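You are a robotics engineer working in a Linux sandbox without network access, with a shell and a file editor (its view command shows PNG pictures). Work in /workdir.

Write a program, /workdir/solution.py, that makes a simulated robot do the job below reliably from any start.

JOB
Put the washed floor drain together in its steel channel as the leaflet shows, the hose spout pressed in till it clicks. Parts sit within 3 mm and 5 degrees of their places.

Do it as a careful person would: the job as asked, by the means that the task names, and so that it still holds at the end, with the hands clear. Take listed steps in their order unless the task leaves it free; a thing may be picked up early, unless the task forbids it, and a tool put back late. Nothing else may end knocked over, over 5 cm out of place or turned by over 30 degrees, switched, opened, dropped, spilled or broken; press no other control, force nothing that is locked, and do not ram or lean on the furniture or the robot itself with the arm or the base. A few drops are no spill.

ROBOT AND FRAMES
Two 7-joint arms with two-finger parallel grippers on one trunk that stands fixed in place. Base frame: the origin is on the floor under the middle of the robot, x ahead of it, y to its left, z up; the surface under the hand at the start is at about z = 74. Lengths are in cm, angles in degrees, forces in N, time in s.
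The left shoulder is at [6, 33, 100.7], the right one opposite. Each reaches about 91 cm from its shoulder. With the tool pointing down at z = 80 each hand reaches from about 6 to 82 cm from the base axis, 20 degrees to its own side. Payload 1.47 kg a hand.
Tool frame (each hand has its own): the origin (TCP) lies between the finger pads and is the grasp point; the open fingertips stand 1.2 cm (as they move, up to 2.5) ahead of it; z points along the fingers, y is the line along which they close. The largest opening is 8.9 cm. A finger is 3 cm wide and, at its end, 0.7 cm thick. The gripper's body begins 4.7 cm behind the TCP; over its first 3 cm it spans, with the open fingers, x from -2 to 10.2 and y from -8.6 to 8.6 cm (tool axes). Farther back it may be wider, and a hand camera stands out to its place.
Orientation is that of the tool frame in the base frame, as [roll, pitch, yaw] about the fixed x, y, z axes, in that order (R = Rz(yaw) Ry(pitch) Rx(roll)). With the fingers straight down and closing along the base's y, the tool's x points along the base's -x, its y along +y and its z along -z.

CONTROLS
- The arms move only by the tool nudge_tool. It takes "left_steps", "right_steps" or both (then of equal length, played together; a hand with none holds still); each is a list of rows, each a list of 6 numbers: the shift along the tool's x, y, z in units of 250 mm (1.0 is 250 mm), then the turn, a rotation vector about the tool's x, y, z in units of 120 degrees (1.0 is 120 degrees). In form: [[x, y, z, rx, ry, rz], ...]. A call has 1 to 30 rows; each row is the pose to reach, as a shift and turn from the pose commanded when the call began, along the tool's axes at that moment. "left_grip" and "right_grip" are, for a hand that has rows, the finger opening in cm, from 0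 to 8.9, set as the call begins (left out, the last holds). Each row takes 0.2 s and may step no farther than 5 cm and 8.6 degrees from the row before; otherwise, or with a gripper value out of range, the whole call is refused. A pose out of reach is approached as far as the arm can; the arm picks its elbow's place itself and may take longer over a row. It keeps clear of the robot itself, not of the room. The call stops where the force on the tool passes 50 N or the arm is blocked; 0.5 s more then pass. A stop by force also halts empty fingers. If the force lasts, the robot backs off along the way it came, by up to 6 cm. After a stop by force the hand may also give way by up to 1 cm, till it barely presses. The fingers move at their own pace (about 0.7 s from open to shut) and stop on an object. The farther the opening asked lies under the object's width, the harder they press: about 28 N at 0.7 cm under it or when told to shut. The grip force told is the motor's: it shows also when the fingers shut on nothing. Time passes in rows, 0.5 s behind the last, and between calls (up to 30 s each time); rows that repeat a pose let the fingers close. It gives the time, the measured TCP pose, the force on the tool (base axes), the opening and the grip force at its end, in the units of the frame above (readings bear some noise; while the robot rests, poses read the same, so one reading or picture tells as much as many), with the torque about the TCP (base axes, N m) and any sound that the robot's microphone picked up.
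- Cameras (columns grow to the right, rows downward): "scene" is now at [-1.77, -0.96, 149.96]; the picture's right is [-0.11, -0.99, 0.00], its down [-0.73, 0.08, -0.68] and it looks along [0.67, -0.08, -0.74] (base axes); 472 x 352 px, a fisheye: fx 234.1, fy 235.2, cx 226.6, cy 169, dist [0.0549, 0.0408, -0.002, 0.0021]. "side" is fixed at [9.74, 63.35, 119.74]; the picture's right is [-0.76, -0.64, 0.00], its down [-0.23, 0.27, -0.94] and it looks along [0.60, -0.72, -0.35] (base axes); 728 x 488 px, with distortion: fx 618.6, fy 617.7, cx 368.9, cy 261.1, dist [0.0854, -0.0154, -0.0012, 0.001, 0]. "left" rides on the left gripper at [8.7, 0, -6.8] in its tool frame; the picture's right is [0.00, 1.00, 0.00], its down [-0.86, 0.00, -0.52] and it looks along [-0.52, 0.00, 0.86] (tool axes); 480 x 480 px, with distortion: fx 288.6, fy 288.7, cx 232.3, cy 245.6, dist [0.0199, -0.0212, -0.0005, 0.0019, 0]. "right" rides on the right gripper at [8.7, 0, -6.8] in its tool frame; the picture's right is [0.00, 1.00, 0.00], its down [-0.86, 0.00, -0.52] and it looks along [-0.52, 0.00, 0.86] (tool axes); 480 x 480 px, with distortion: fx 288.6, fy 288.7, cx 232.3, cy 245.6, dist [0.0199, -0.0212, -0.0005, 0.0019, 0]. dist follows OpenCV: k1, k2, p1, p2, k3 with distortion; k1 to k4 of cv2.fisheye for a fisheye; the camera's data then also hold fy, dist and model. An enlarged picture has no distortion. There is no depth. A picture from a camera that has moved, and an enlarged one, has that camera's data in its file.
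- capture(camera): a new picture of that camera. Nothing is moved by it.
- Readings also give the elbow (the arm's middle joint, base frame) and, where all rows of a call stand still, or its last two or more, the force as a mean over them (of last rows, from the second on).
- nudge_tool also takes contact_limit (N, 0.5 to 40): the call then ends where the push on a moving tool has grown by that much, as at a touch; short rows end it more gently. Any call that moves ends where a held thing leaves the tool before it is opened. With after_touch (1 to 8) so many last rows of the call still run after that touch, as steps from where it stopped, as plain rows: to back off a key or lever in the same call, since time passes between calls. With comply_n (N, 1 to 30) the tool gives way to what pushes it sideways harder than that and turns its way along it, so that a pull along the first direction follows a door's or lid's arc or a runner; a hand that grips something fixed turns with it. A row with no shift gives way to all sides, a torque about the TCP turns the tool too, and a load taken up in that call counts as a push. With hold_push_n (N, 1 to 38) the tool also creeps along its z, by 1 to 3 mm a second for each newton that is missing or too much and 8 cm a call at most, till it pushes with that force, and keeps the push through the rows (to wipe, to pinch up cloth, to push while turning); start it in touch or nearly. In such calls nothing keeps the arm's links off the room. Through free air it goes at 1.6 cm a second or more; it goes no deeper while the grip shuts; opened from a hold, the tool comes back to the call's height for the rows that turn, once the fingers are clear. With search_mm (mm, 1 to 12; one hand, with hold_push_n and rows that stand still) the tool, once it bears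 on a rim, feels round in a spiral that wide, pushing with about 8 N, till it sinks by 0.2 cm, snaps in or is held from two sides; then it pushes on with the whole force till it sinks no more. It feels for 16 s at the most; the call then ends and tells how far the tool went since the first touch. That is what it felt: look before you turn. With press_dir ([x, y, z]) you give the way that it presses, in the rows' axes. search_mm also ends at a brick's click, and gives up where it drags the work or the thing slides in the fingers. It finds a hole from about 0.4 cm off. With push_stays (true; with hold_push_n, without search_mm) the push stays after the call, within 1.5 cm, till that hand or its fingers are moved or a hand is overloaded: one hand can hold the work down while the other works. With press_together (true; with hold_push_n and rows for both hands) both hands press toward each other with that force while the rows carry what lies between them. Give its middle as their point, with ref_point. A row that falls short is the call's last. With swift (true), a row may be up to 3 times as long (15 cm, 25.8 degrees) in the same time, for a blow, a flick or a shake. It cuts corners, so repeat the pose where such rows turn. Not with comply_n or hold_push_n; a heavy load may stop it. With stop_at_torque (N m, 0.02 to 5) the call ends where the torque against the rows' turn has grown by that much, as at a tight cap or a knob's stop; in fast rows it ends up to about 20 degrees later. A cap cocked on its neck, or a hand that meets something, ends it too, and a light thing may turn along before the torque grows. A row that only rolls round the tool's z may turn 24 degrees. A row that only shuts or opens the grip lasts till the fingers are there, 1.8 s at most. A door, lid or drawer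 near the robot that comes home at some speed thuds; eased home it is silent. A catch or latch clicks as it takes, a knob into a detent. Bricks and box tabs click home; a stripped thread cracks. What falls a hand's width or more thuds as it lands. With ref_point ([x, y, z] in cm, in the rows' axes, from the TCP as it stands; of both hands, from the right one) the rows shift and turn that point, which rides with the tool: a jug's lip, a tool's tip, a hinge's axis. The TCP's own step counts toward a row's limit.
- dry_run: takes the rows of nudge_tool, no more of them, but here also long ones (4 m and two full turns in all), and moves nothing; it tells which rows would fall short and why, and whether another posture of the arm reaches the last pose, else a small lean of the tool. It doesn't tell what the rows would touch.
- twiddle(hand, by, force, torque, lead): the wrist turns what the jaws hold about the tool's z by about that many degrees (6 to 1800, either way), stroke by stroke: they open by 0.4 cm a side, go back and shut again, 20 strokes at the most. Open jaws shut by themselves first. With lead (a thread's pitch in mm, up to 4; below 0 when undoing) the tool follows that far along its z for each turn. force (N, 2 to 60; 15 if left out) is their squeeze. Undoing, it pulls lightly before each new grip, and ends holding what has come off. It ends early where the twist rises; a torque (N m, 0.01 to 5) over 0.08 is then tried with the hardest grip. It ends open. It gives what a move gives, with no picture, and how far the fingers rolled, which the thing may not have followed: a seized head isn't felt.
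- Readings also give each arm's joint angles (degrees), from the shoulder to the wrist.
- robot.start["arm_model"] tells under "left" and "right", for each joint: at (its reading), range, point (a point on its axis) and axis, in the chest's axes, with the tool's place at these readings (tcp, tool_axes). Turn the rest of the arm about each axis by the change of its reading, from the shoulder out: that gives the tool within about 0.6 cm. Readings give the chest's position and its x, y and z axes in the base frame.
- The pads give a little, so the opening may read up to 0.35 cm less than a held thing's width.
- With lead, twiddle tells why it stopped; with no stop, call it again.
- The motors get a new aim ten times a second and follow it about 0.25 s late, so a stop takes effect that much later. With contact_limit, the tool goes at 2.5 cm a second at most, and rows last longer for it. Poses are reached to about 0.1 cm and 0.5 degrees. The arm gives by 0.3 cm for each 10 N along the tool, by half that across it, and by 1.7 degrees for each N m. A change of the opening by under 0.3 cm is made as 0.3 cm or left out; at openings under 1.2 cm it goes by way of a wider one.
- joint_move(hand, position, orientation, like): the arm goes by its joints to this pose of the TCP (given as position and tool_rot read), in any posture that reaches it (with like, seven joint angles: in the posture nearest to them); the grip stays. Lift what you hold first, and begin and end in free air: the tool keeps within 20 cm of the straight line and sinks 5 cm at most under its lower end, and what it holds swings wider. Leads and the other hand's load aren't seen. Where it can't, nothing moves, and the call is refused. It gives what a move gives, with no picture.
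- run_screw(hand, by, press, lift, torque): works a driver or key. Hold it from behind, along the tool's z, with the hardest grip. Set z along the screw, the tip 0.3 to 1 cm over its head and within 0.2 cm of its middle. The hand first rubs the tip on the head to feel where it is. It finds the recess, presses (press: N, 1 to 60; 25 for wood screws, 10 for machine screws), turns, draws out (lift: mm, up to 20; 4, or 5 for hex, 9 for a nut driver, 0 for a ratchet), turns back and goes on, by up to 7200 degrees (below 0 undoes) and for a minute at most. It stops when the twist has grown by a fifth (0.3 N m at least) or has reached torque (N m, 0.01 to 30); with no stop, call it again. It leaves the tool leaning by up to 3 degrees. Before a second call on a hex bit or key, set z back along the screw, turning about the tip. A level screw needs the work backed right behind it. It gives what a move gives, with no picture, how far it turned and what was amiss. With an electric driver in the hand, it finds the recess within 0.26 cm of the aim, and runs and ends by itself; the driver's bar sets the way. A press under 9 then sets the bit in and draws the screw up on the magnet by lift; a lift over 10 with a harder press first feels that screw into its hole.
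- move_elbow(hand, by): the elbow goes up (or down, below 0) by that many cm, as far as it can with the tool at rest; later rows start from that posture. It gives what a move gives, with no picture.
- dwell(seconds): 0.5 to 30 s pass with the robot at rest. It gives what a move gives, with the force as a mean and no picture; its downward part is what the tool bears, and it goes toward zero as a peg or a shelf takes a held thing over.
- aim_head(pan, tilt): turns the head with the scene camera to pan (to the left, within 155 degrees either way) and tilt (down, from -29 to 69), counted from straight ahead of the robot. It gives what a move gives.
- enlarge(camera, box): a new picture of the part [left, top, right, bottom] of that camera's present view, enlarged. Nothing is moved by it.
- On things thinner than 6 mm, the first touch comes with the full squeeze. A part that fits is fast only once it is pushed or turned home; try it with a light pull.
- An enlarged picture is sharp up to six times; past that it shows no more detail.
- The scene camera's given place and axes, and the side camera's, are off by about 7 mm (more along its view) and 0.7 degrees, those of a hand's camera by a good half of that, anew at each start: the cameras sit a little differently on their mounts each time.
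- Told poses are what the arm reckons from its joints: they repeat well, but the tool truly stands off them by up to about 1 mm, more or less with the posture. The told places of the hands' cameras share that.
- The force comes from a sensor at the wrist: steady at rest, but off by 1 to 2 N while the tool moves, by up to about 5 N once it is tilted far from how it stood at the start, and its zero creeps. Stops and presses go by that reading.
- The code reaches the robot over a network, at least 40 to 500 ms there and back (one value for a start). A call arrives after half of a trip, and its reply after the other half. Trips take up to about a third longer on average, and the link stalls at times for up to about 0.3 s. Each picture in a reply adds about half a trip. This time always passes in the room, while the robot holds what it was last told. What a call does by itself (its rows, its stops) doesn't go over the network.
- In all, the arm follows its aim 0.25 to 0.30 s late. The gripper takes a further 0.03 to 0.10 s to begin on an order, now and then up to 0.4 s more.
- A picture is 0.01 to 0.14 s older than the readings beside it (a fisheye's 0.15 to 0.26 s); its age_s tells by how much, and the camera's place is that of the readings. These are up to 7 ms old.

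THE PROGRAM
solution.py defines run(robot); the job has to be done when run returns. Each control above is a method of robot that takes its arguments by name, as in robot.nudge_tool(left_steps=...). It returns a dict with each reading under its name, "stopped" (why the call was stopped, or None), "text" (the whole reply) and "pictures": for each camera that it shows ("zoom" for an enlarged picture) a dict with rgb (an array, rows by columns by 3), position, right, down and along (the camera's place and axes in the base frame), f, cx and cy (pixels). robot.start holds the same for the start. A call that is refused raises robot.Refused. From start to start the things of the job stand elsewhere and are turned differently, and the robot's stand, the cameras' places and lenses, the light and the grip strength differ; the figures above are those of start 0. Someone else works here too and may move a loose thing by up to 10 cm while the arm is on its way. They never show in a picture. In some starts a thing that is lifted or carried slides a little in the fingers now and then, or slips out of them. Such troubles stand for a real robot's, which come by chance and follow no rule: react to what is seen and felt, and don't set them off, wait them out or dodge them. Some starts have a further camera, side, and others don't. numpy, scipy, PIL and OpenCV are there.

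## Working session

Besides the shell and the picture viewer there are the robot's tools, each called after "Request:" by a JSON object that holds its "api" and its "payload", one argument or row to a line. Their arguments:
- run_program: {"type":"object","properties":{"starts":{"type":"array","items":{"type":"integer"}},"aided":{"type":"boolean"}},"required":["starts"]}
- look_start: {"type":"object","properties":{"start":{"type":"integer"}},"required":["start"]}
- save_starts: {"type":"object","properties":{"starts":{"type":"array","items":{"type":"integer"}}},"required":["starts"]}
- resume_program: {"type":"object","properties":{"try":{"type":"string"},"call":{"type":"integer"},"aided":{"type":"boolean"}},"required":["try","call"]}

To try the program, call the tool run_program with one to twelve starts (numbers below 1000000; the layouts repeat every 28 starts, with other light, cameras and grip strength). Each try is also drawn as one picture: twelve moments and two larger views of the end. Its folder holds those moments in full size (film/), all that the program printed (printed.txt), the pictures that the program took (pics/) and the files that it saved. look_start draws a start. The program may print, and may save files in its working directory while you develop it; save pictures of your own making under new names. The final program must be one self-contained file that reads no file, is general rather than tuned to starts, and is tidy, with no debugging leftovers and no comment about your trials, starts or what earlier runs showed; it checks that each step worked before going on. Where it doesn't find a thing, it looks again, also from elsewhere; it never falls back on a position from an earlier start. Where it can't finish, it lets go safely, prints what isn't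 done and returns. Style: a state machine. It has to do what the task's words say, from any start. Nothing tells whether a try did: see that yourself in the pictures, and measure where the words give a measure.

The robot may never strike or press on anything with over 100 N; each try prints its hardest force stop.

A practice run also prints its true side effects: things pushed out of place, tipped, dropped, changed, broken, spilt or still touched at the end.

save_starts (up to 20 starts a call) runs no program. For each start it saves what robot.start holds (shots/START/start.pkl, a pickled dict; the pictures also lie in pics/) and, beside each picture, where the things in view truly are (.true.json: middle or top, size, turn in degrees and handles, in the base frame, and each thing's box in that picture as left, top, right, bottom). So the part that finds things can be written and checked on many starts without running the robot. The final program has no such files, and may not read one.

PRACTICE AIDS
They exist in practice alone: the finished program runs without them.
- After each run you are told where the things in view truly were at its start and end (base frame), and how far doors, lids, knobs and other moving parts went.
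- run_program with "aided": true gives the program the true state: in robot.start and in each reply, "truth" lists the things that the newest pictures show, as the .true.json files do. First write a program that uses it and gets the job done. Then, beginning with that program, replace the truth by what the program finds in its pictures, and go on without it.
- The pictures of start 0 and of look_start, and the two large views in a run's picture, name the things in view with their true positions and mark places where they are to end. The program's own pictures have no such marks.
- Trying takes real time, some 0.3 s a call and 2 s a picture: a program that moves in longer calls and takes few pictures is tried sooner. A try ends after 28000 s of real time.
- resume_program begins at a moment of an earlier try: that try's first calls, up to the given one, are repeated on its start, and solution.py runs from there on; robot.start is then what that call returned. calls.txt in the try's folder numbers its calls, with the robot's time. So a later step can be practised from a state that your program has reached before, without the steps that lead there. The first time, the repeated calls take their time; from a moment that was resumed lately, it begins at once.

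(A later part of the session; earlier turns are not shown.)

View /tmp/s.png

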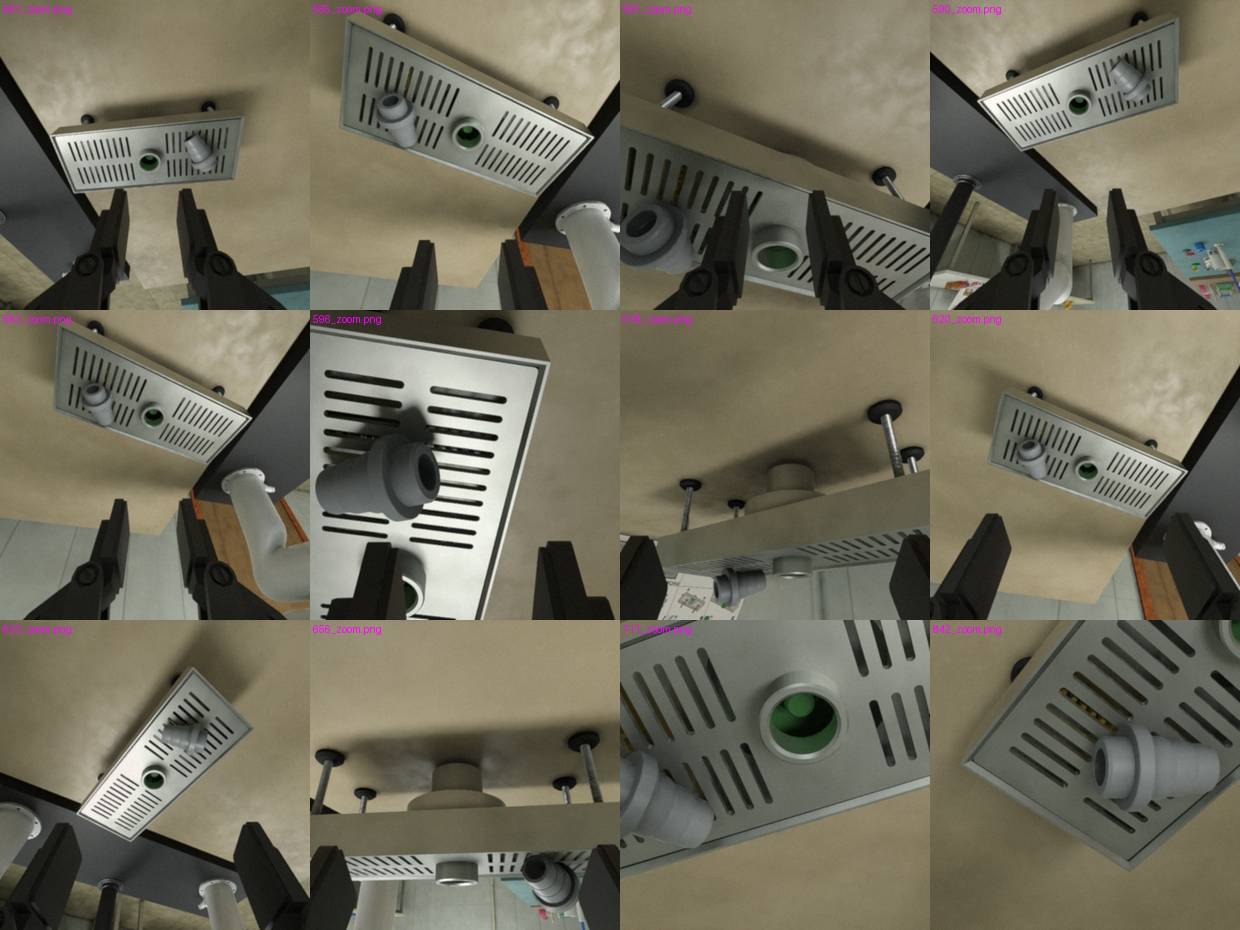

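```bash
cd /workdir && cmp solution.py dev/final_v2.py && echo same && wc -l dev/src/* && cat dev/src/30_vision*
```

```text
same
   247 dev/src/10_geometry.py
    58 dev/src/20_gripper.py
   210 dev/src/25_parts.py
   300 dev/src/30_vision.py
   261 dev/src/40_planning.py
   225 dev/src/50_hand.py
   876 dev/src/60_job.py
  2177 total


# ---------------------------------------------------------------- seeing

# Warmth and greenness of each colour, counted from the table's own.
TINTS = {'grey': (-0.24, -0.025), 'blue': (-1.2, 0.08), 'green': (-0.24, 0.56), 'yellow': (0.85, 0.34)}
# How far (cm) a fit looks for edges, step by step.
WIDE = (0.8, 0.8, 0.6, 0.6, 0.45, 0.45, 0.3)
COARSE = (0.3, 0.2, 0.2, 0.14, 0.1)
FINE = (0.1, 0.07, 0.05, 0.035, 0.025, 0.025)
# How far a fit may stray from its guess: three shifts (cm), three turns (radians).
ON_TABLE = (1, 1, 0.01, 0.003, 0.003, 0.3)
LEVEL = (1, 1, 0.1, 0.003, 0.003, 0.3)
ROUGHLY_LEVEL = (1, 1, 1, 0.02, 0.02, 0.3)
LOOSE = (1, 1, 1, 0.3, 0.3, 0.3)
IN_HAND = (0.5, 0.15, 0.3, 0.05, 0.3, 0.1)
# The likeness and the edge that a hidden pixel counts with.
UNKNOWN = (0.3, 0, 0)


def ramp(x, low, high):
    return np.clip((x - low) / (high - low), 0, 1)


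def doubled(x, y):
    """A direction as a vector of twice its angle, so that opposite directions agree."""
    return np.stack([x * x - y * y, 2 * x * y], -1)


@dataclass
class Camera:
    """What is learnt about a hand's camera: how it sits on its mount and how the table looks to it."""
    mount: np.ndarray = field(default_factory=lambda: np.eye(4))
    table_tint: np.ndarray = None


class View:
    """A pinhole picture, with the balls of the grippers that may hide things in it."""

    def __init__(self, rgb, told, focus, centre, camera, balls):
        self.rgb, self.told, self.focus, self.centre = rgb, told, focus, np.array(centre, float)
        self.camera, self.balls = camera, balls
        self.size = np.array(rgb.shape[1::-1])
        soft = cv2.GaussianBlur(np.sqrt(rgb.astype(np.float32) + 4) * 16, (0, 0), 0.9)
        self.slopes = [cv2.Scharr(soft, cv2.CV_32F, *d) / 32 for d in ((1, 0), (0, 1))]

    @classmethod
    def of(cls, picture, camera, balls):
        axes = Rotation.from_matrix(np.array([picture[k] for k in ('right', 'down', 'along')], float).T)
        told = pose(axes.as_matrix(), picture['position'])
        return cls(picture['rgb'], told, picture['f'], (picture['cx'], picture['cy']), camera, balls)

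    @property
    def T(self):
        return self.told @ self.camera.mount

    @property
    def eye(self):
        return self.T[:3, 3]

    def project(self, points):
        local = put(inv(self.T), points)
        return local[..., :2] / np.maximum(local[..., 2:], 0.1) * self.focus + self.centre

    def rays(self, pixels):
        flat = (pixels - self.centre) / self.focus
        return unit(np.concatenate([flat, np.ones_like(flat[..., :1])], -1)) @ self.T[:3, :3].T

    def scale(self, point):
        """Pixels to the cm at this point."""
        return self.focus / max(put(inv(self.T), point)[2], 1)

    def shrunk(self, factor):
        size = np.round(self.size * min(factor, 1)).astype(int)
        k = size / self.size
        rgb = cv2.resize(self.rgb, tuple(size), interpolation=cv2.INTER_AREA)
        return View(rgb, self.told, self.focus * k.mean(), (self.centre + 0.5) * k - 0.5, self.camera, self.balls)

    def filled(self, point):
        """The view with dark lines filled in that are under a cm wide at this point."""
        kernel = cv2.getStructuringElement(cv2.MORPH_ELLIPSE, (int(self.scale(point)) | 1,) * 2)
        rgb = cv2.morphologyEx(self.rgb, cv2.MORPH_CLOSE, kernel)
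        return View(rgb, self.told, self.focus, self.centre, self.camera, self.balls)

    def tint(self):
        """Warmth, greenness and brightness of every pixel."""
        r, g, b = np.moveaxis(np.log(cv2.GaussianBlur(self.rgb.astype(np.float32), (0, 0), 0.7) + 8), -1, 0)
        return np.stack([r - b, g - (r + b) / 2], -1), (r + g + b) / 3

    def likeness(self, colour):
        """How well each pixel matches a colour, from 0 to 1."""
        tint, light = self.tint()
        if colour == 'printed':
            return ramp(cv2.GaussianBlur(np.abs(light - cv2.medianBlur(light, 5)), (0, 0), 2.5), 0.008, 0.025)
        tint, light = tint - self.camera.table_tint, light - np.percentile(light, 70)
        if colour == 'black':
            return ramp(light, -0.6, -1) * ramp(norm(tint - TINTS['grey'], axis=-1), 0.4, 0.25)
        wanted = np.array(TINTS[colour])
        along = tint @ wanted / (wanted @ wanted)
        across = norm(tint - along[..., None] * wanted, axis=-1)
        if colour == 'grey':
            return ramp(along, 0.3, 0.7) * ramp(along, 2.6, 2) * ramp(across, 0.2, 0.12)
        return ramp(along, 0.25, 0.5) * ramp(across, 0.6 * norm(wanted), 0.4 * norm(wanted))

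    def depth(self, shape, T, rays):
        """The distance to a shape along each ray."""
        return shape.cast(put(inv(T), self.eye), rays.reshape(-1, 3) @ T[:3, :3]).reshape(rays.shape[:-1])

    def covered(self, things=(), seen=None):
        """Which pixels show a gripper or one of these things, unless the seen thing stands before it."""
        mask = np.zeros(self.rgb.shape[:2], np.uint8)
        for ball in self.balls[put(inv(self.T), self.balls[:, :3])[:, 2] > self.balls[:, 3] + 0.5]:
            centre, radius = self.project(ball[:3]), (1.1 * ball[3] + 0.25) * self.scale(ball[:3])
            cv2.circle(mask, tuple(int(v) for v in centre), int(radius) + 1, 1, -1)
        rays = self.rays(np.stack(np.meshgrid(*[np.arange(1, n, 3) for n in self.size]), -1))
        limit = 1e3
        if seen:
            limit = cv2.erode(np.minimum(self.depth(seen.shape, seen.pose, rays), limit), np.ones((5, 5))) - 0.3
        for thing in things:
            hit = (self.depth(thing.shape, thing.pose, rays) < limit).astype(np.uint8)
            mask |= cv2.dilate(cv2.resize(hit, tuple(self.size), interpolation=cv2.INTER_NEAREST), np.ones((3, 3)))
        return mask > 0

    def outline(self, shape, T, others=None):
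        """A shape's edge points, their pixels and the normals there; with others, only those in plain sight."""
        points, tangents = shape.outline(put(inv(T), self.eye))
        points, tangents = put(T, points), tangents @ T[:3, :3].T
        pixels = self.project(points)
        along = (self.project(points + 0.01 * tangents) - pixels) * 100
        keep = norm(along, axis=1) > 0.3 * self.scale(put(T, shape.middle))
        if others is not None:
            keep &= ((pixels > 4) & (pixels < self.size - 5)).all(1)
            keep[keep] = in_sight(self.eye, points[keep], self.balls, others)
        return points[keep], pixels[keep], unit(along[keep]) @ np.array([[0, 1], [-1, 0]])

    def nearest_edges(self, pixels, normals, blur):
        """The offset to the picture's edges along each normal, and how surely there is one within blur pixels."""
        offsets = np.arange(-int(3 * blur + 3), int(3 * blur + 3) + 1)
        at = (pixels[:, None] + offsets[:, None] * normals[:, None]).astype(np.float32)
        gx, gy = (cv2.remap(slope, at[..., 0], at[..., 1], cv2.INTER_LINEAR) for slope in self.slopes)
        nx, ny = normals.T[..., None, None]
        across, along = norm(gx * nx + gy * ny, axis=2), norm(gy * nx - gx * ny, axis=2)
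        before, here, after = across[:, :-2], across[:, 1:-1], across[:, 2:]
        peak = (here > before) & (here >= after) & (here > 2 * along[:, 1:-1])
        offset = offsets[1:-1] + peak * 0.5 * (before - after) / np.minimum(before - 2 * here + after, -1e-6)
        weight = peak * here ** 2 / (here ** 2 + 16) * np.exp(-0.5 * (offset / blur) ** 2)
        total = weight.sum(1)
        return (weight * offset).sum(1) / (total + 1e-9), total / (total + 0.3)


def in_sight(eye, points, balls, things):
    """Which points are hidden from eye by none of the balls and none of the things."""
    rays, distance = unit(points - eye), norm(points - eye, axis=1)
    away = balls[:, :3] - eye
    away, radius = away[norm(away, axis=1) > balls[:, 3]], balls[norm(away, axis=1) > balls[:, 3], 3]
    along = rays @ away.T
    grazed = (away ** 2).sum(1) - along ** 2 < (radius + 0.08) ** 2
    shown = ~(grazed & (along > 0) & (along < distance[:, None])).any(1)
    for thing in things:
        to = put(thing.pose, thing.shape.middle) - eye
        near = shown & (to @ to - (rays @ to) ** 2 < thing.shape.radius ** 2)
        depth = thing.shape.cast(put(inv(thing.pose), eye), rays[near] @ thing.pose[:3, :3])
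        shown[near] = depth > distance[near] - 0.1
    return shown


def fit(shape, T, views, others=(), spread=ON_TABLE, blurs=COARSE + FINE, axes=np.eye(3), camera=None):
    """Draws a pose onto the edges in the views; returns it and how much of its outline the pictures bear out.

    spread counts along axes. If a camera is given, its mount is fitted along with the pose.
    """
    middle, frame = put(T, shape.middle), np.kron(np.eye(4), axes)
    prior = frame @ np.diag(np.r_[spread, [0.5] * 3, [0.01] * 3] ** -2.0) @ frame.T
    x, now, support = np.zeros(12), T, 0
    mount = camera.mount if camera else None
    for blur in blurs:
        H, g, found = prior.copy(), -prior @ x, []
        for view in views:
            points, pixels, normals = view.outline(shape, now, others)
            if len(points) < 12:
                continue
            sigma = max(0.7, blur * view.scale(middle))
            offset, sure = view.nearest_edges(pixels, normals, sigma)
            local = put(inv(view.T), points)
            push = np.c_[normals, -(normals * local[:, :2]).sum(1) / local[:, 2]] * view.focus / local[:, 2:]
            world = push @ view.T[:3, :3].T
            J = np.c_[world, np.cross(points - middle - x[:3], world), -push, -np.cross(local, push)]
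            J[:, 6:] *= camera is not None
            weight = sure * 20 / max(len(points), 100) / sigma ** 2
            H, g = H + J.T @ (J * weight[:, None]), g + J.T @ (weight * offset)
            found.append(sure)
        x += np.linalg.solve(H, g)
        now = shift(middle) @ twist(x[:6]) @ shift(-middle) @ T
        support = np.concatenate(found).mean() if found else 0
        if camera:
            camera.mount = mount @ twist(x[6:])
    return now, support


def best_fit(shape, guesses, views, others, spread, axes=np.eye(3)):
    """The best of the fits from these guesses, reaching near and far for edges; the first one wins a near tie."""
    fits = [fit(shape, T, views, others, spread, blurs + FINE, axes)
            for T, blurs in product(guesses, (COARSE, WIDE + COARSE))]
    best = max(fits, key=lambda result: result[1])[0]
    fits += [fit(shape, best @ shift(x, 0, 0), views, others, spread, axes=axes) for x in shape.echoes]
    return max(fits, key=lambda result: result[1] + 0.01 * (result is fits[0]))


class Matcher:
    """Slides drawings of one kind of thing over a shrunk view, and scores colour and edges together."""

    def __init__(self, view, kind, near, masked=(), seen=None):
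        self.shape = kind.shape
        self.view = view = view.shrunk(np.interp(self.shape.radius, (3, 6, 17), (6, 4.5, 2)) / view.scale(near))
        gx, gy = view.slopes
        edges = doubled(gx, gy).sum(2) / ((gx ** 2 + gy ** 2).sum(2) + 25)[..., None]
        self.maps = np.dstack([view.likeness(kind.colour), cv2.GaussianBlur(edges, (0, 0), 0.6)]).astype(np.float32)
        self.maps[view.covered(masked, seen)] = UNKNOWN

    def spots(self, area, count):
        """The points of a grid around which the colour is densest."""
        columns, rows = np.moveaxis(self.view.project(area), -1, 0).astype(np.float32)
        seen = cv2.remap(self.maps[..., 0], columns, rows, cv2.INTER_LINEAR)
        sigma = 0.4 * self.shape.radius / norm(area[0, 1] - area[0, 0])
        heap = cv2.GaussianBlur(seen, (0, 0), sigma) - 0.6 * cv2.GaussianBlur(seen, (0, 0), 2 * sigma)
        peaks = (heap == cv2.dilate(heap, np.ones((2 * int(sigma) + 1,) * 2))) & (heap > 0.06)
        return area[peaks][np.argsort(-heap[peaks])[:count]]

    def match(self, T, reach):
        """The best score for a level shift within reach of pose T, and the pose that has it."""
        view, middle = self.view, put(T, self.shape.middle)
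        pixels = view.project(put(T, self.shape.sparse))
        low, high = np.floor(pixels.min(0)).astype(int) - 6, np.ceil(pixels.max(0)).astype(int) + 7
        if (high - low).max() > 250:
            return 0, T
        grid = np.stack(np.meshgrid(*map(np.arange, low, high)), -1)
        inside = np.isfinite(view.depth(self.shape, T, view.rays(grid))).astype(np.float32)
        ring = cv2.dilate(inside, np.ones((5, 5))) - inside
        drawing = np.zeros(inside.shape + (3,), np.float32)
        drawing[..., 0] = inside / (inside.sum() + 1) - ring / (ring.sum() + 1)
        _, pixels, normals = view.outline(self.shape, T)
        column, row = np.clip(np.round(pixels).astype(int) - low, 0, high - low - 1).T
        np.add.at(drawing[..., 1:], (row, column), 1.5 * doubled(*normals.T) / max(len(row), 1))
        margin = int(reach * view.scale(middle))
        size = tuple(high - low + 2 * margin)
        window = cv2.warpAffine(self.maps, np.c_[np.eye(2), margin - low], size, borderValue=UNKNOWN)
        _, score, _, best = cv2.minMaxLoc(cv2.matchTemplate(window, drawing, cv2.TM_CCORR))
        ray = view.rays(view.project(middle) + best - margin)
        return score, shift(view.eye + ray * (middle - view.eye)[2] / ray[2] - middle) @ T

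    def best(self, poses, reach):
        """The best match for a group of poses."""
        matches = sorted((self.match(T, reach) for T in poses), key=lambda match: -match[0])
        return max((self.match(T, 0.2 * self.shape.radius) for _, T in matches[:3]), key=lambda match: match[0])


def judge(kind, T, views, others=()):
    """How well the views bear out a thing at this pose, by colour and by edges."""
    middle, scores = put(T, kind.shape.middle), []
    for view in views:
        shown = len(view.outline(kind.shape, T, others)[0]) / max(len(view.outline(kind.shape, T)[0]), 1)
        if shown > 0.3:
            support = fit(kind.shape, T, [view], others, LOOSE, FINE)[1] * min(shown / 0.7, 1)
            scores.append(Matcher(view, kind, middle, others, Thing(kind, T)).match(T, 0.5)[0] + support)
    return np.mean(scores) if scores else 0


def search(kind, view, around, reach, others=(), spread=ON_TABLE, count=4):
    """Poses in which a thing may rest within reach of a point, on the level surface through that point."""
    matcher, grid = Matcher(view, kind, around, others), np.arange(-reach, reach, 0.5)
    area = around + np.stack(np.meshgrid(grid, grid, put(kind.rests[0][0], kind.shape.middle)[2]), -1)[:, :, 0]
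    matches = [matcher.best(shift(*spot[:2], around[2]) @ rests, 0.5 * kind.shape.radius)
               for spot, rests in product(matcher.spots(area, count), kind.rests)]
    return [best_fit(kind.shape, [T], [view], others, spread)[0] for score, T in matches if score > 0.45]


def search_tumbled(kind, view, middles, reach, others, count=8):
    """Poses in which a thing may lie anyhow, with its middle near one of these points."""
    near = np.mean(middles, axis=0)
    over_slots = any(thing.shape is GRATE and (np.abs(put(inv(thing.pose), near)) < GRATE.half + (0, 0, 4)).all()
                     for thing in others)
    matcher = Matcher(view.filled(near) if over_slots and kind.colour == 'grey' else view, kind, near)
    matches = [matcher.best(shift(middle) @ tumbles, reach) for middle, tumbles in product(middles, kind.tumbles)]
    matches = sorted(matches, key=lambda match: -match[0])[:count]
    return [best_fit(kind.shape, [T], [view], others, LOOSE)[0] for _, T in matches]


def fit_mount(camera, shape, views, poses):
    """Finds the mount that makes a thing's poses in single views agree; returns its pose."""
    corners = shape.middle + shape.half * list(product(SIDES, repeat=3))
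    seen = [put(inv(view.T) @ T, corners) for view, T in zip(views, poses)]

    def misfit(x):
        wanted = put(poses[0] @ twist(x[:6]), corners)
        errors = [put(view.told @ twist(x[6:]), points) - wanted for view, points in zip(views, seen)]
        return np.r_[np.ravel(errors), 0.2 * x[6:9], 10 * x[9:]]

    x = least_squares(misfit, np.zeros(12), loss='soft_l1', f_scale=0.1).x
    camera.mount = twist(x[6:])
    return flattened(poses[0] @ twist(x[:6]))
```

```bash
cd /workdir && cat dev/src/25_parts* && cat dev/bench.py && cat /tmp/t25.py
```

```text
# ---------------------------------------------------------------- the parts and how to hold them

@dataclass
class Hold:
    """A place to pinch a part: the pads close along frame's y onto its origin; lean 0 comes down frame's z."""
    frame: np.ndarray
    width: float
    leans: tuple = range(-165, 181, 15)
    final: bool = False
    cost: float = 0
    margin: float = 0.25        # what the pads' edges have to keep from the rest of the part
    depths: tuple = (1.4, 1, 0.7, 0.45, 0.25)
    asides: tuple = (0, -0.7, 0.7, -1.15, 1.15)


@dataclass
class Grip:
    """The tool's pose in a part's frame, with the part's width there; a final grip may bring it to its seat."""
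    pose: np.ndarray
    width: float
    final: bool = False
    cost: float = 0
    swivel: float = 0           # by how much the closing fingers turn the part on the spot

    @property
    def opening(self):
        return min(WIDEST, self.width + 1.8 + abs(self.swivel) / 14)


def distinct(grips, count, usable=lambda grip: True):
    """The first few usable grips that differ from each other."""
    chosen = []
    for grip in grips:
        if len(chosen) == count:
            break
        if all((apart(grip.pose, other.pose) > (1.2, 10)).any() for other in chosen) and usable(grip):
            chosen.append(grip)
    return chosen


@dataclass(eq=False)
class Kind:
    name: str
    shape: Shape
    colour: str
    tilts: tuple                # the tilts at which it can lie on a level surface
    spin: int = 0               # the turn about z that leaves it alike; 0 if it is round
    seats: tuple = ()           # its poses in the finished drain, in the channel's frame
    holds: tuple = ()
    mouth: float = 0            # how far above its seat it first meets its guide
    entry: float = 0            # how far above its seat the fingers may let go of it
    pusher: tuple = None        # the opening and the height at which the fingertips can push it home
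    clicks: bool = False
    soft: bool = False          # it squashes and falls out if it is gripped from outside
    swivels: tuple = (0,)

    @cached_property
    def spins(self):
        return np.array([turn('z', a) for a in range(0, 360, self.spin or 15)])

    def grounded(self, T):
        """The pose in which, turned like T, it touches the ground with its middle over the origin."""
        return shift(*-put(T, self.shape.middle)[:2], -put(T, self.shape.cloud)[:, 2].min()) @ T

    def resting(self, tilt, heading):
        return self.grounded(turn('z', heading) @ turn('y', tilt))

    @cached_property
    def rests(self):
        """For each tilt, its resting poses at all headings."""
        step = 20 if self.shape.radius < 5 else 7.5
        return [[self.resting(tilt, heading) for heading in np.arange(0, 360 if tilt % 180 else self.spin or 1, step)]
                for tilt in self.tilts]

    @cached_property
    def tumbles(self):
        """Its poses for all the ways in which it may have fallen among other things, in groups."""
        if self.spin:
            rolls = range(0, 181, 45) if len(self.tilts) > 1 else (0, 15, 30, 48)
            return [[turn('z', heading) @ turn('x', pitch) @ turn('y', roll) @ shift(-self.shape.middle)
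                     for heading, pitch in product(range(0, 360, 10), (-22, 0, 22))] for roll in rolls]
        return [[turn('z', heading) @ turn('y', tilt) @ shift(-self.shape.middle)
                 for heading in np.arange(0, 360, 20 / max(np.sin(np.radians(tilt)), 0.05))]
                for tilt in range(0, 181, 18)]

    @cached_property
    def grips(self):
        """All grips that its holds allow, the firmest first."""
        grips = []
        for hold in self.holds:
            for lean, depth, aside in product(hold.leans, hold.depths, hold.asides):
                T = hold.frame @ aim(0, lean) @ shift(aside, 0, depth - fingertip(hold.width))
                final = hold.final and abs(lean) <= 50
                cost = hold.cost + 0.5 * (1.4 - depth) + 0.5 * aside ** 2 + final * (abs(lean) / 30) ** 1.5
                balls = placed(gripper(hold.width), T)
                if (pad_margin(put(inv(T), self.shape.cloud), hold.width) >= hold.margin
                        and self.shape.room(balls[:, :3], balls[:, 3], 0.1).min() > -0.15):
                    swivels = (0,) if aside else self.swivels
                    grips += [Grip(T, hold.width, final, cost + abs(a) / 15, a) for a in swivels]
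        return sorted(grips, key=lambda grip: grip.cost)


TOP = (0, -8, 8, -15, 15, -22, 22, -30, 30, 38, 45, 50)
FLANK = tuple(s * a for s in SIDES for a in range(60, 181, 15))
FOOT = tuple(180 + a for a in TOP)
ACROSS, ON_EDGE = turn('z', 90), turn('x', 90) @ turn('y', 90)

SEAL_HOLDS = (
    *[Hold(shift(0, s * 2.18, 1.9), 1.4, TOP, final=True, margin=-1, asides=(0,)) for s in SIDES],
    *[Hold(shift(0, s * 1.93, 0.4), 0.9, FOOT, margin=-1, asides=(0,)) for s in SIDES],
    Hold(shift(2.2, 0, 1.2) @ ON_EDGE, 2.4, range(-30, 31, 15), cost=1))
TRAP_HOLDS = (
    Hold(shift(0, 0, 4.9), 5.4, TOP + FLANK, final=True),
    Hold(shift(0, 0, 2), 4.1, FLANK),
    Hold(shift(0, 0, 0.8), 4.1, FOOT))
TUBE_HOLDS = (
    Hold(shift(0, 0, 4.45), 5.2, TOP + FLANK, final=True),
    Hold(shift(0, 0, 0.7), 2.4, FLANK))
BASKET_HOLDS = (
    Hold(shift(0, 0, 1.35), 5.4, TOP, final=True, depths=(0.7, 0.45, 0.25)),    # deeper in, the rim creeps up the pads
    Hold(shift(0, 0, 1.35), 5.4, FLANK),
    Hold(shift(0, 0, 2.25), 1.4, TOP, final=True, cost=0.8))
COMB_HOLDS = (
    Hold(shift(0, 0, 1.7) @ ACROSS, 1.4, TOP + (60,), final=True),
    *[Hold(shift(0, 0, 1.5) @ turn('y', a) @ ACROSS, 1.4, TOP, cost=2 + abs(a) / 10) for a in (-22, -12, 12, 22)],
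    Hold(shift(0, 5.1, 0.8) @ ACROSS, 1.4, TOP + FOOT, cost=1),
    *[Hold(shift(0, y, 0.2) @ ACROSS, 1.4, FOOT, cost=2, depths=(1, 0.5)) for y in (0, 3.3)],
    *[Hold(shift(0, y, width / 2) @ ON_EDGE, width, TOP, cost=cost, depths=(1, 0.55, 0.25), margin=0.1)
      for y, width, cost in ((-5.1, 2.05, 1), (5.1, 2.05, 1), (-3.3, 1.95, 2), (3.3, 1.95, 2), (0, 2.25, 2))])
GRATE_HOLDS = tuple(Hold(shift(0, 0, 1.4) @ turn('z', a), 4, TOP, final=True) for a in range(0, 180, 15))
SPOUT_HOLDS = (
    Hold(shift(0, 0, 1.65), 4.2, TOP[:5], final=True, depths=(0.3,)),
    Hold(shift(0, 0, 1.55), 4.2, FLANK, depths=(1.4, 1, 0.7), asides=(0, -0.7, 0.7)),
    Hold(shift(0, 0, 0.45), 2.9, FLANK + (-96, 96), cost=1.5, margin=0.3, depths=(1.4, 1)))

KINDS = {kind.name: kind for kind in (
    Kind('leaflet', LEAFLET, 'printed', tilts=(-63,)),
    Kind('channel', CHANNEL, 'grey', tilts=(0,), spin=180),
    Kind('seal', SEAL, 'black', tilts=(0, 72, 180), holds=SEAL_HOLDS, soft=True,
         seats=(shift(0, 0, 3.68),), mouth=1.6, entry=1.15, pusher=(4.4, 2.4)),
    Kind('odour trap', TRAP, 'blue', tilts=(0, 81, 180), holds=TRAP_HOLDS,
         seats=(shift(0, 0, 1.68),), mouth=4.4, entry=0.8, pusher=(3.9, 5.26)),
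    Kind('dip tube', TUBE, 'grey', tilts=(0, 71, 180), holds=TUBE_HOLDS,
         seats=(shift(0, 0, 2.94),), mouth=4, entry=0.9, pusher=(3.6, 4.8)),
    Kind('hair basket', BASKET, 'green', tilts=(0, 90, 156, 180), holds=BASKET_HOLDS,
         seats=(shift(0, 0, 6.99),), mouth=0.75),
    Kind('hair comb', COMB, 'yellow', tilts=(0, 90, 180), spin=180, holds=COMB_HOLDS, swivels=(0, -20, 20, -38, 38),
         seats=(shift(-8.8, 0, 7.47), shift(8.8, 0, 7.47)), mouth=3.2),
    Kind('grate', GRATE, 'grey', tilts=(0,), spin=180, holds=GRATE_HOLDS,
         seats=(shift(0, 0, 10.07),), mouth=0.7),
    Kind('hose spout', SPOUT, 'grey', tilts=(0, 58, 104, 180), holds=SPOUT_HOLDS,
         seats=(shift(0, 0, 10.8),), mouth=1.2, entry=0.4, pusher=(3.3, 2.1), clicks=True),
)}
ORDER = ('seal', 'odour trap', 'dip tube', 'hair basket', 'hair comb', 'hair comb', 'grate', 'hose spout')


@dataclass(eq=False)
class Thing:
    kind: Kind
    pose: np.ndarray = None
    seat: np.ndarray = None     # its place in the channel's frame, once one is taken
    done: bool = False

    @property
    def shape(self):
        return self.kind.shape

    @property
    def middle(self):
        return put(self.pose, self.shape.middle)

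    @property
    def top(self):
        """A few points that lie over its upper parts, level with its highest."""
        points = put(self.pose, self.shape.sparse)
        points = points[points[:, 2] >= np.percentile(points[:, 2], 75) - 0.01]
        points[:, 2] = put(self.pose, self.shape.cloud)[:, 2].max()
        return points[::len(points) // 50 + 1]

    def swivelled(self, angle):
        """Its pose turned about the upright through its middle; a round thing's with its y level."""
        T = shift(self.middle) @ turn('z', angle) @ shift(-self.middle) @ self.pose
        return T if self.kind.spin else T @ turn('z', np.degrees(np.arctan2(-T[2, 1], -T[2, 0])))

    def pinches(self):
        """Grips for when none of its own holds can be had: wherever two upright pads meet it squarely as it lies."""
        T, shape, grips = self.swivelled(0), self.shape, []
        spots = put(T, shape.middle + np.outer((0, -0.65, 0.65), shape.half * (shape.half == shape.half.max())))
        for spot, heading, lean, depth in product(spots, range(0, 360, 15), range(-36, 61, 12), (1.4, 0.7)):
            tips = inv(T) @ shift(spot) @ turn('z', heading_of(T @ ACROSS)) @ aim(heading, lean) @ shift(0, 0, depth)
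            points = put(inv(tips), shape.cloud)
            points = points[(np.abs(points[:, 0]) < 1.55) & (points[:, 2] < 0)]
            if len(points):
                ends, width = (points[:, 1].min(), points[:, 1].max()), np.ptp(points[:, 1])
                points = points[(np.abs(points[:, 0]) < 1.2) & (points[:, 2] < -0.35)]
                contacts = [points[np.abs(points[:, 1] - end) < 0.08, ::2] for end in ends]
                if 1.2 < width < 7.6 and cdist(*contacts).min(initial=np.inf) < 0.3 * width:
                    cost = 5.4 - depth + 20 * self.kind.soft
                    grips.append(Grip(tips @ shift(0, np.mean(ends), -fingertip(width)), width, cost=cost))
        return sorted(grips, key=lambda grip: grip.cost)

    def swept(self, way):
        """The points that it passes through when it is slid along this way, as balls."""
        return dots(np.concatenate([put(shift(p) @ self.pose, self.shape.sparse) for p in steps(0 * way, way, 1)[2:]]))

    def overlaps(self, other):
        points = put(inv(other.pose) @ self.pose, self.shape.sparse)
        return (other.shape.room(points, np.zeros(len(points)), 1) < 0.3).mean() > 0.1
import glob
for f in sorted(glob.glob('/workdir/dev/src/*.py')): exec(open(f).read())
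import pickle, time, sys, json
from types import SimpleNamespace as NS
np.set_printoptions(precision=2,suppress=True,linewidth=170)
NAMES={'floor drain leaflet':'leaflet','drain channel':'channel','drain seal':'seal','drain grate':'grate'}
def folder(run): return glob.glob(f'/workdir/runs/{run}*')[0]
def restore(job, snap):
    for t, (_, t.pose, t.seat, t.done) in zip((job.leaflet, job.channel, *job.parts), snap['things']): pass
    job.table, job.calibrated, job.rounds = snap['table'], snap['calibrated'], 1
    job.part = None if snap['part'] is None else job.parts[snap['part']]
    for h in job.hands:
        d = snap['hands'][h.name]
        h.camera.mount, h.camera.table_tint, h.bias, h.asked = d['mount'], d['tint'], d['bias'], d['asked']
        h.load, h.grip = job.part if d['load'] else None, d['grip'] and Grip(*d['grip'])
        T = d['pose']
        job.link.reading.update({h.name+'_position': T[:3,3]-h.bias, h.name+'_tool_rot': Rotation.from_matrix(T[:3,:3]).as_euler('xyz',degrees=True), h.name+'_joint angles': d['q'], h.name+'_width': d['grip'][1] if d['load'] else d['asked']})
        if h.name == snap['hand']: job.hand = h
    return job
def new_job(run): return Job(NS(start=pickle.load(open(folder(run)+'/start.pkl','rb'))))
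def snap(run, name): return restore(new_job(run), pickle.load(open(glob.glob(f'{folder(run)}/s{name}*.pkl')[0],'rb')))
def load(run, n, when='before', job=None):
    d=pickle.load(open(f'{folder(run)}/v{n:03d}.pkl','rb'))
    job=job or restore(new_job(run), d[when])
    hand=next(h for h in job.hands if h.name==d['hand'])
    if hand.camera.table_tint is None: hand.camera.table_tint=d['after']['hands'][hand.name]['tint']
    return job, View(d['rgb'],d['told'],d['focus'],d['centre'],hand.camera,d['balls']), d
def truth(d, name): return [x for x in d['truth'] or [] if NAMES.get(x['name'],x['name'])==name]
def draw(view, items, name=None, k=1):
    img=cv2.resize(view.rgb,None,fx=k,fy=k,interpolation=cv2.INTER_CUBIC)
    for (shape,T),c in zip(items,[(255,0,0),(0,255,255),(255,0,255),(0,255,0),(255,255,0)]*9):
        for u,v in view.outline(shape,T,())[1]: img[int((v+.5)*k),int((u+.5)*k)]=c
    if name: cv2.imwrite(name,img[...,::-1])
    return img
exec(open('/workdir/dev/bench.py').read())
true=np.array([54.2,13.4,87.2])
for pair in [tuple(map(int,a.split(','))) for a in sys.argv[1:]]:
    job,v0,d=load('048_start37',pair[0]); v1=load('048_start37',pair[1],job=job)[1]; views=[v0,v1]
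    p=job.parts[-1]; p.pose=None; kind=p.kind; others=job.others(p); ch=job.channel.pose
    c=[[best_fit(kind.shape,[T],views,others,LOOSE)[0] for T in search_tumbled(kind,v,put(ch,[(x,0,13) for x in (-11,-4,4,11)]),5,others,16)] for v in views]
    for name,poses in (('first',c[0]),('second',c[1]),('both',c[0]+c[1])):
        r=job.ranked(poses,views)
        print(pair,name,[('%.2f'%s,'%.1f'%norm(put(T,kind.shape.middle)-true)) for s,T in r[:3]],flush=True)
```

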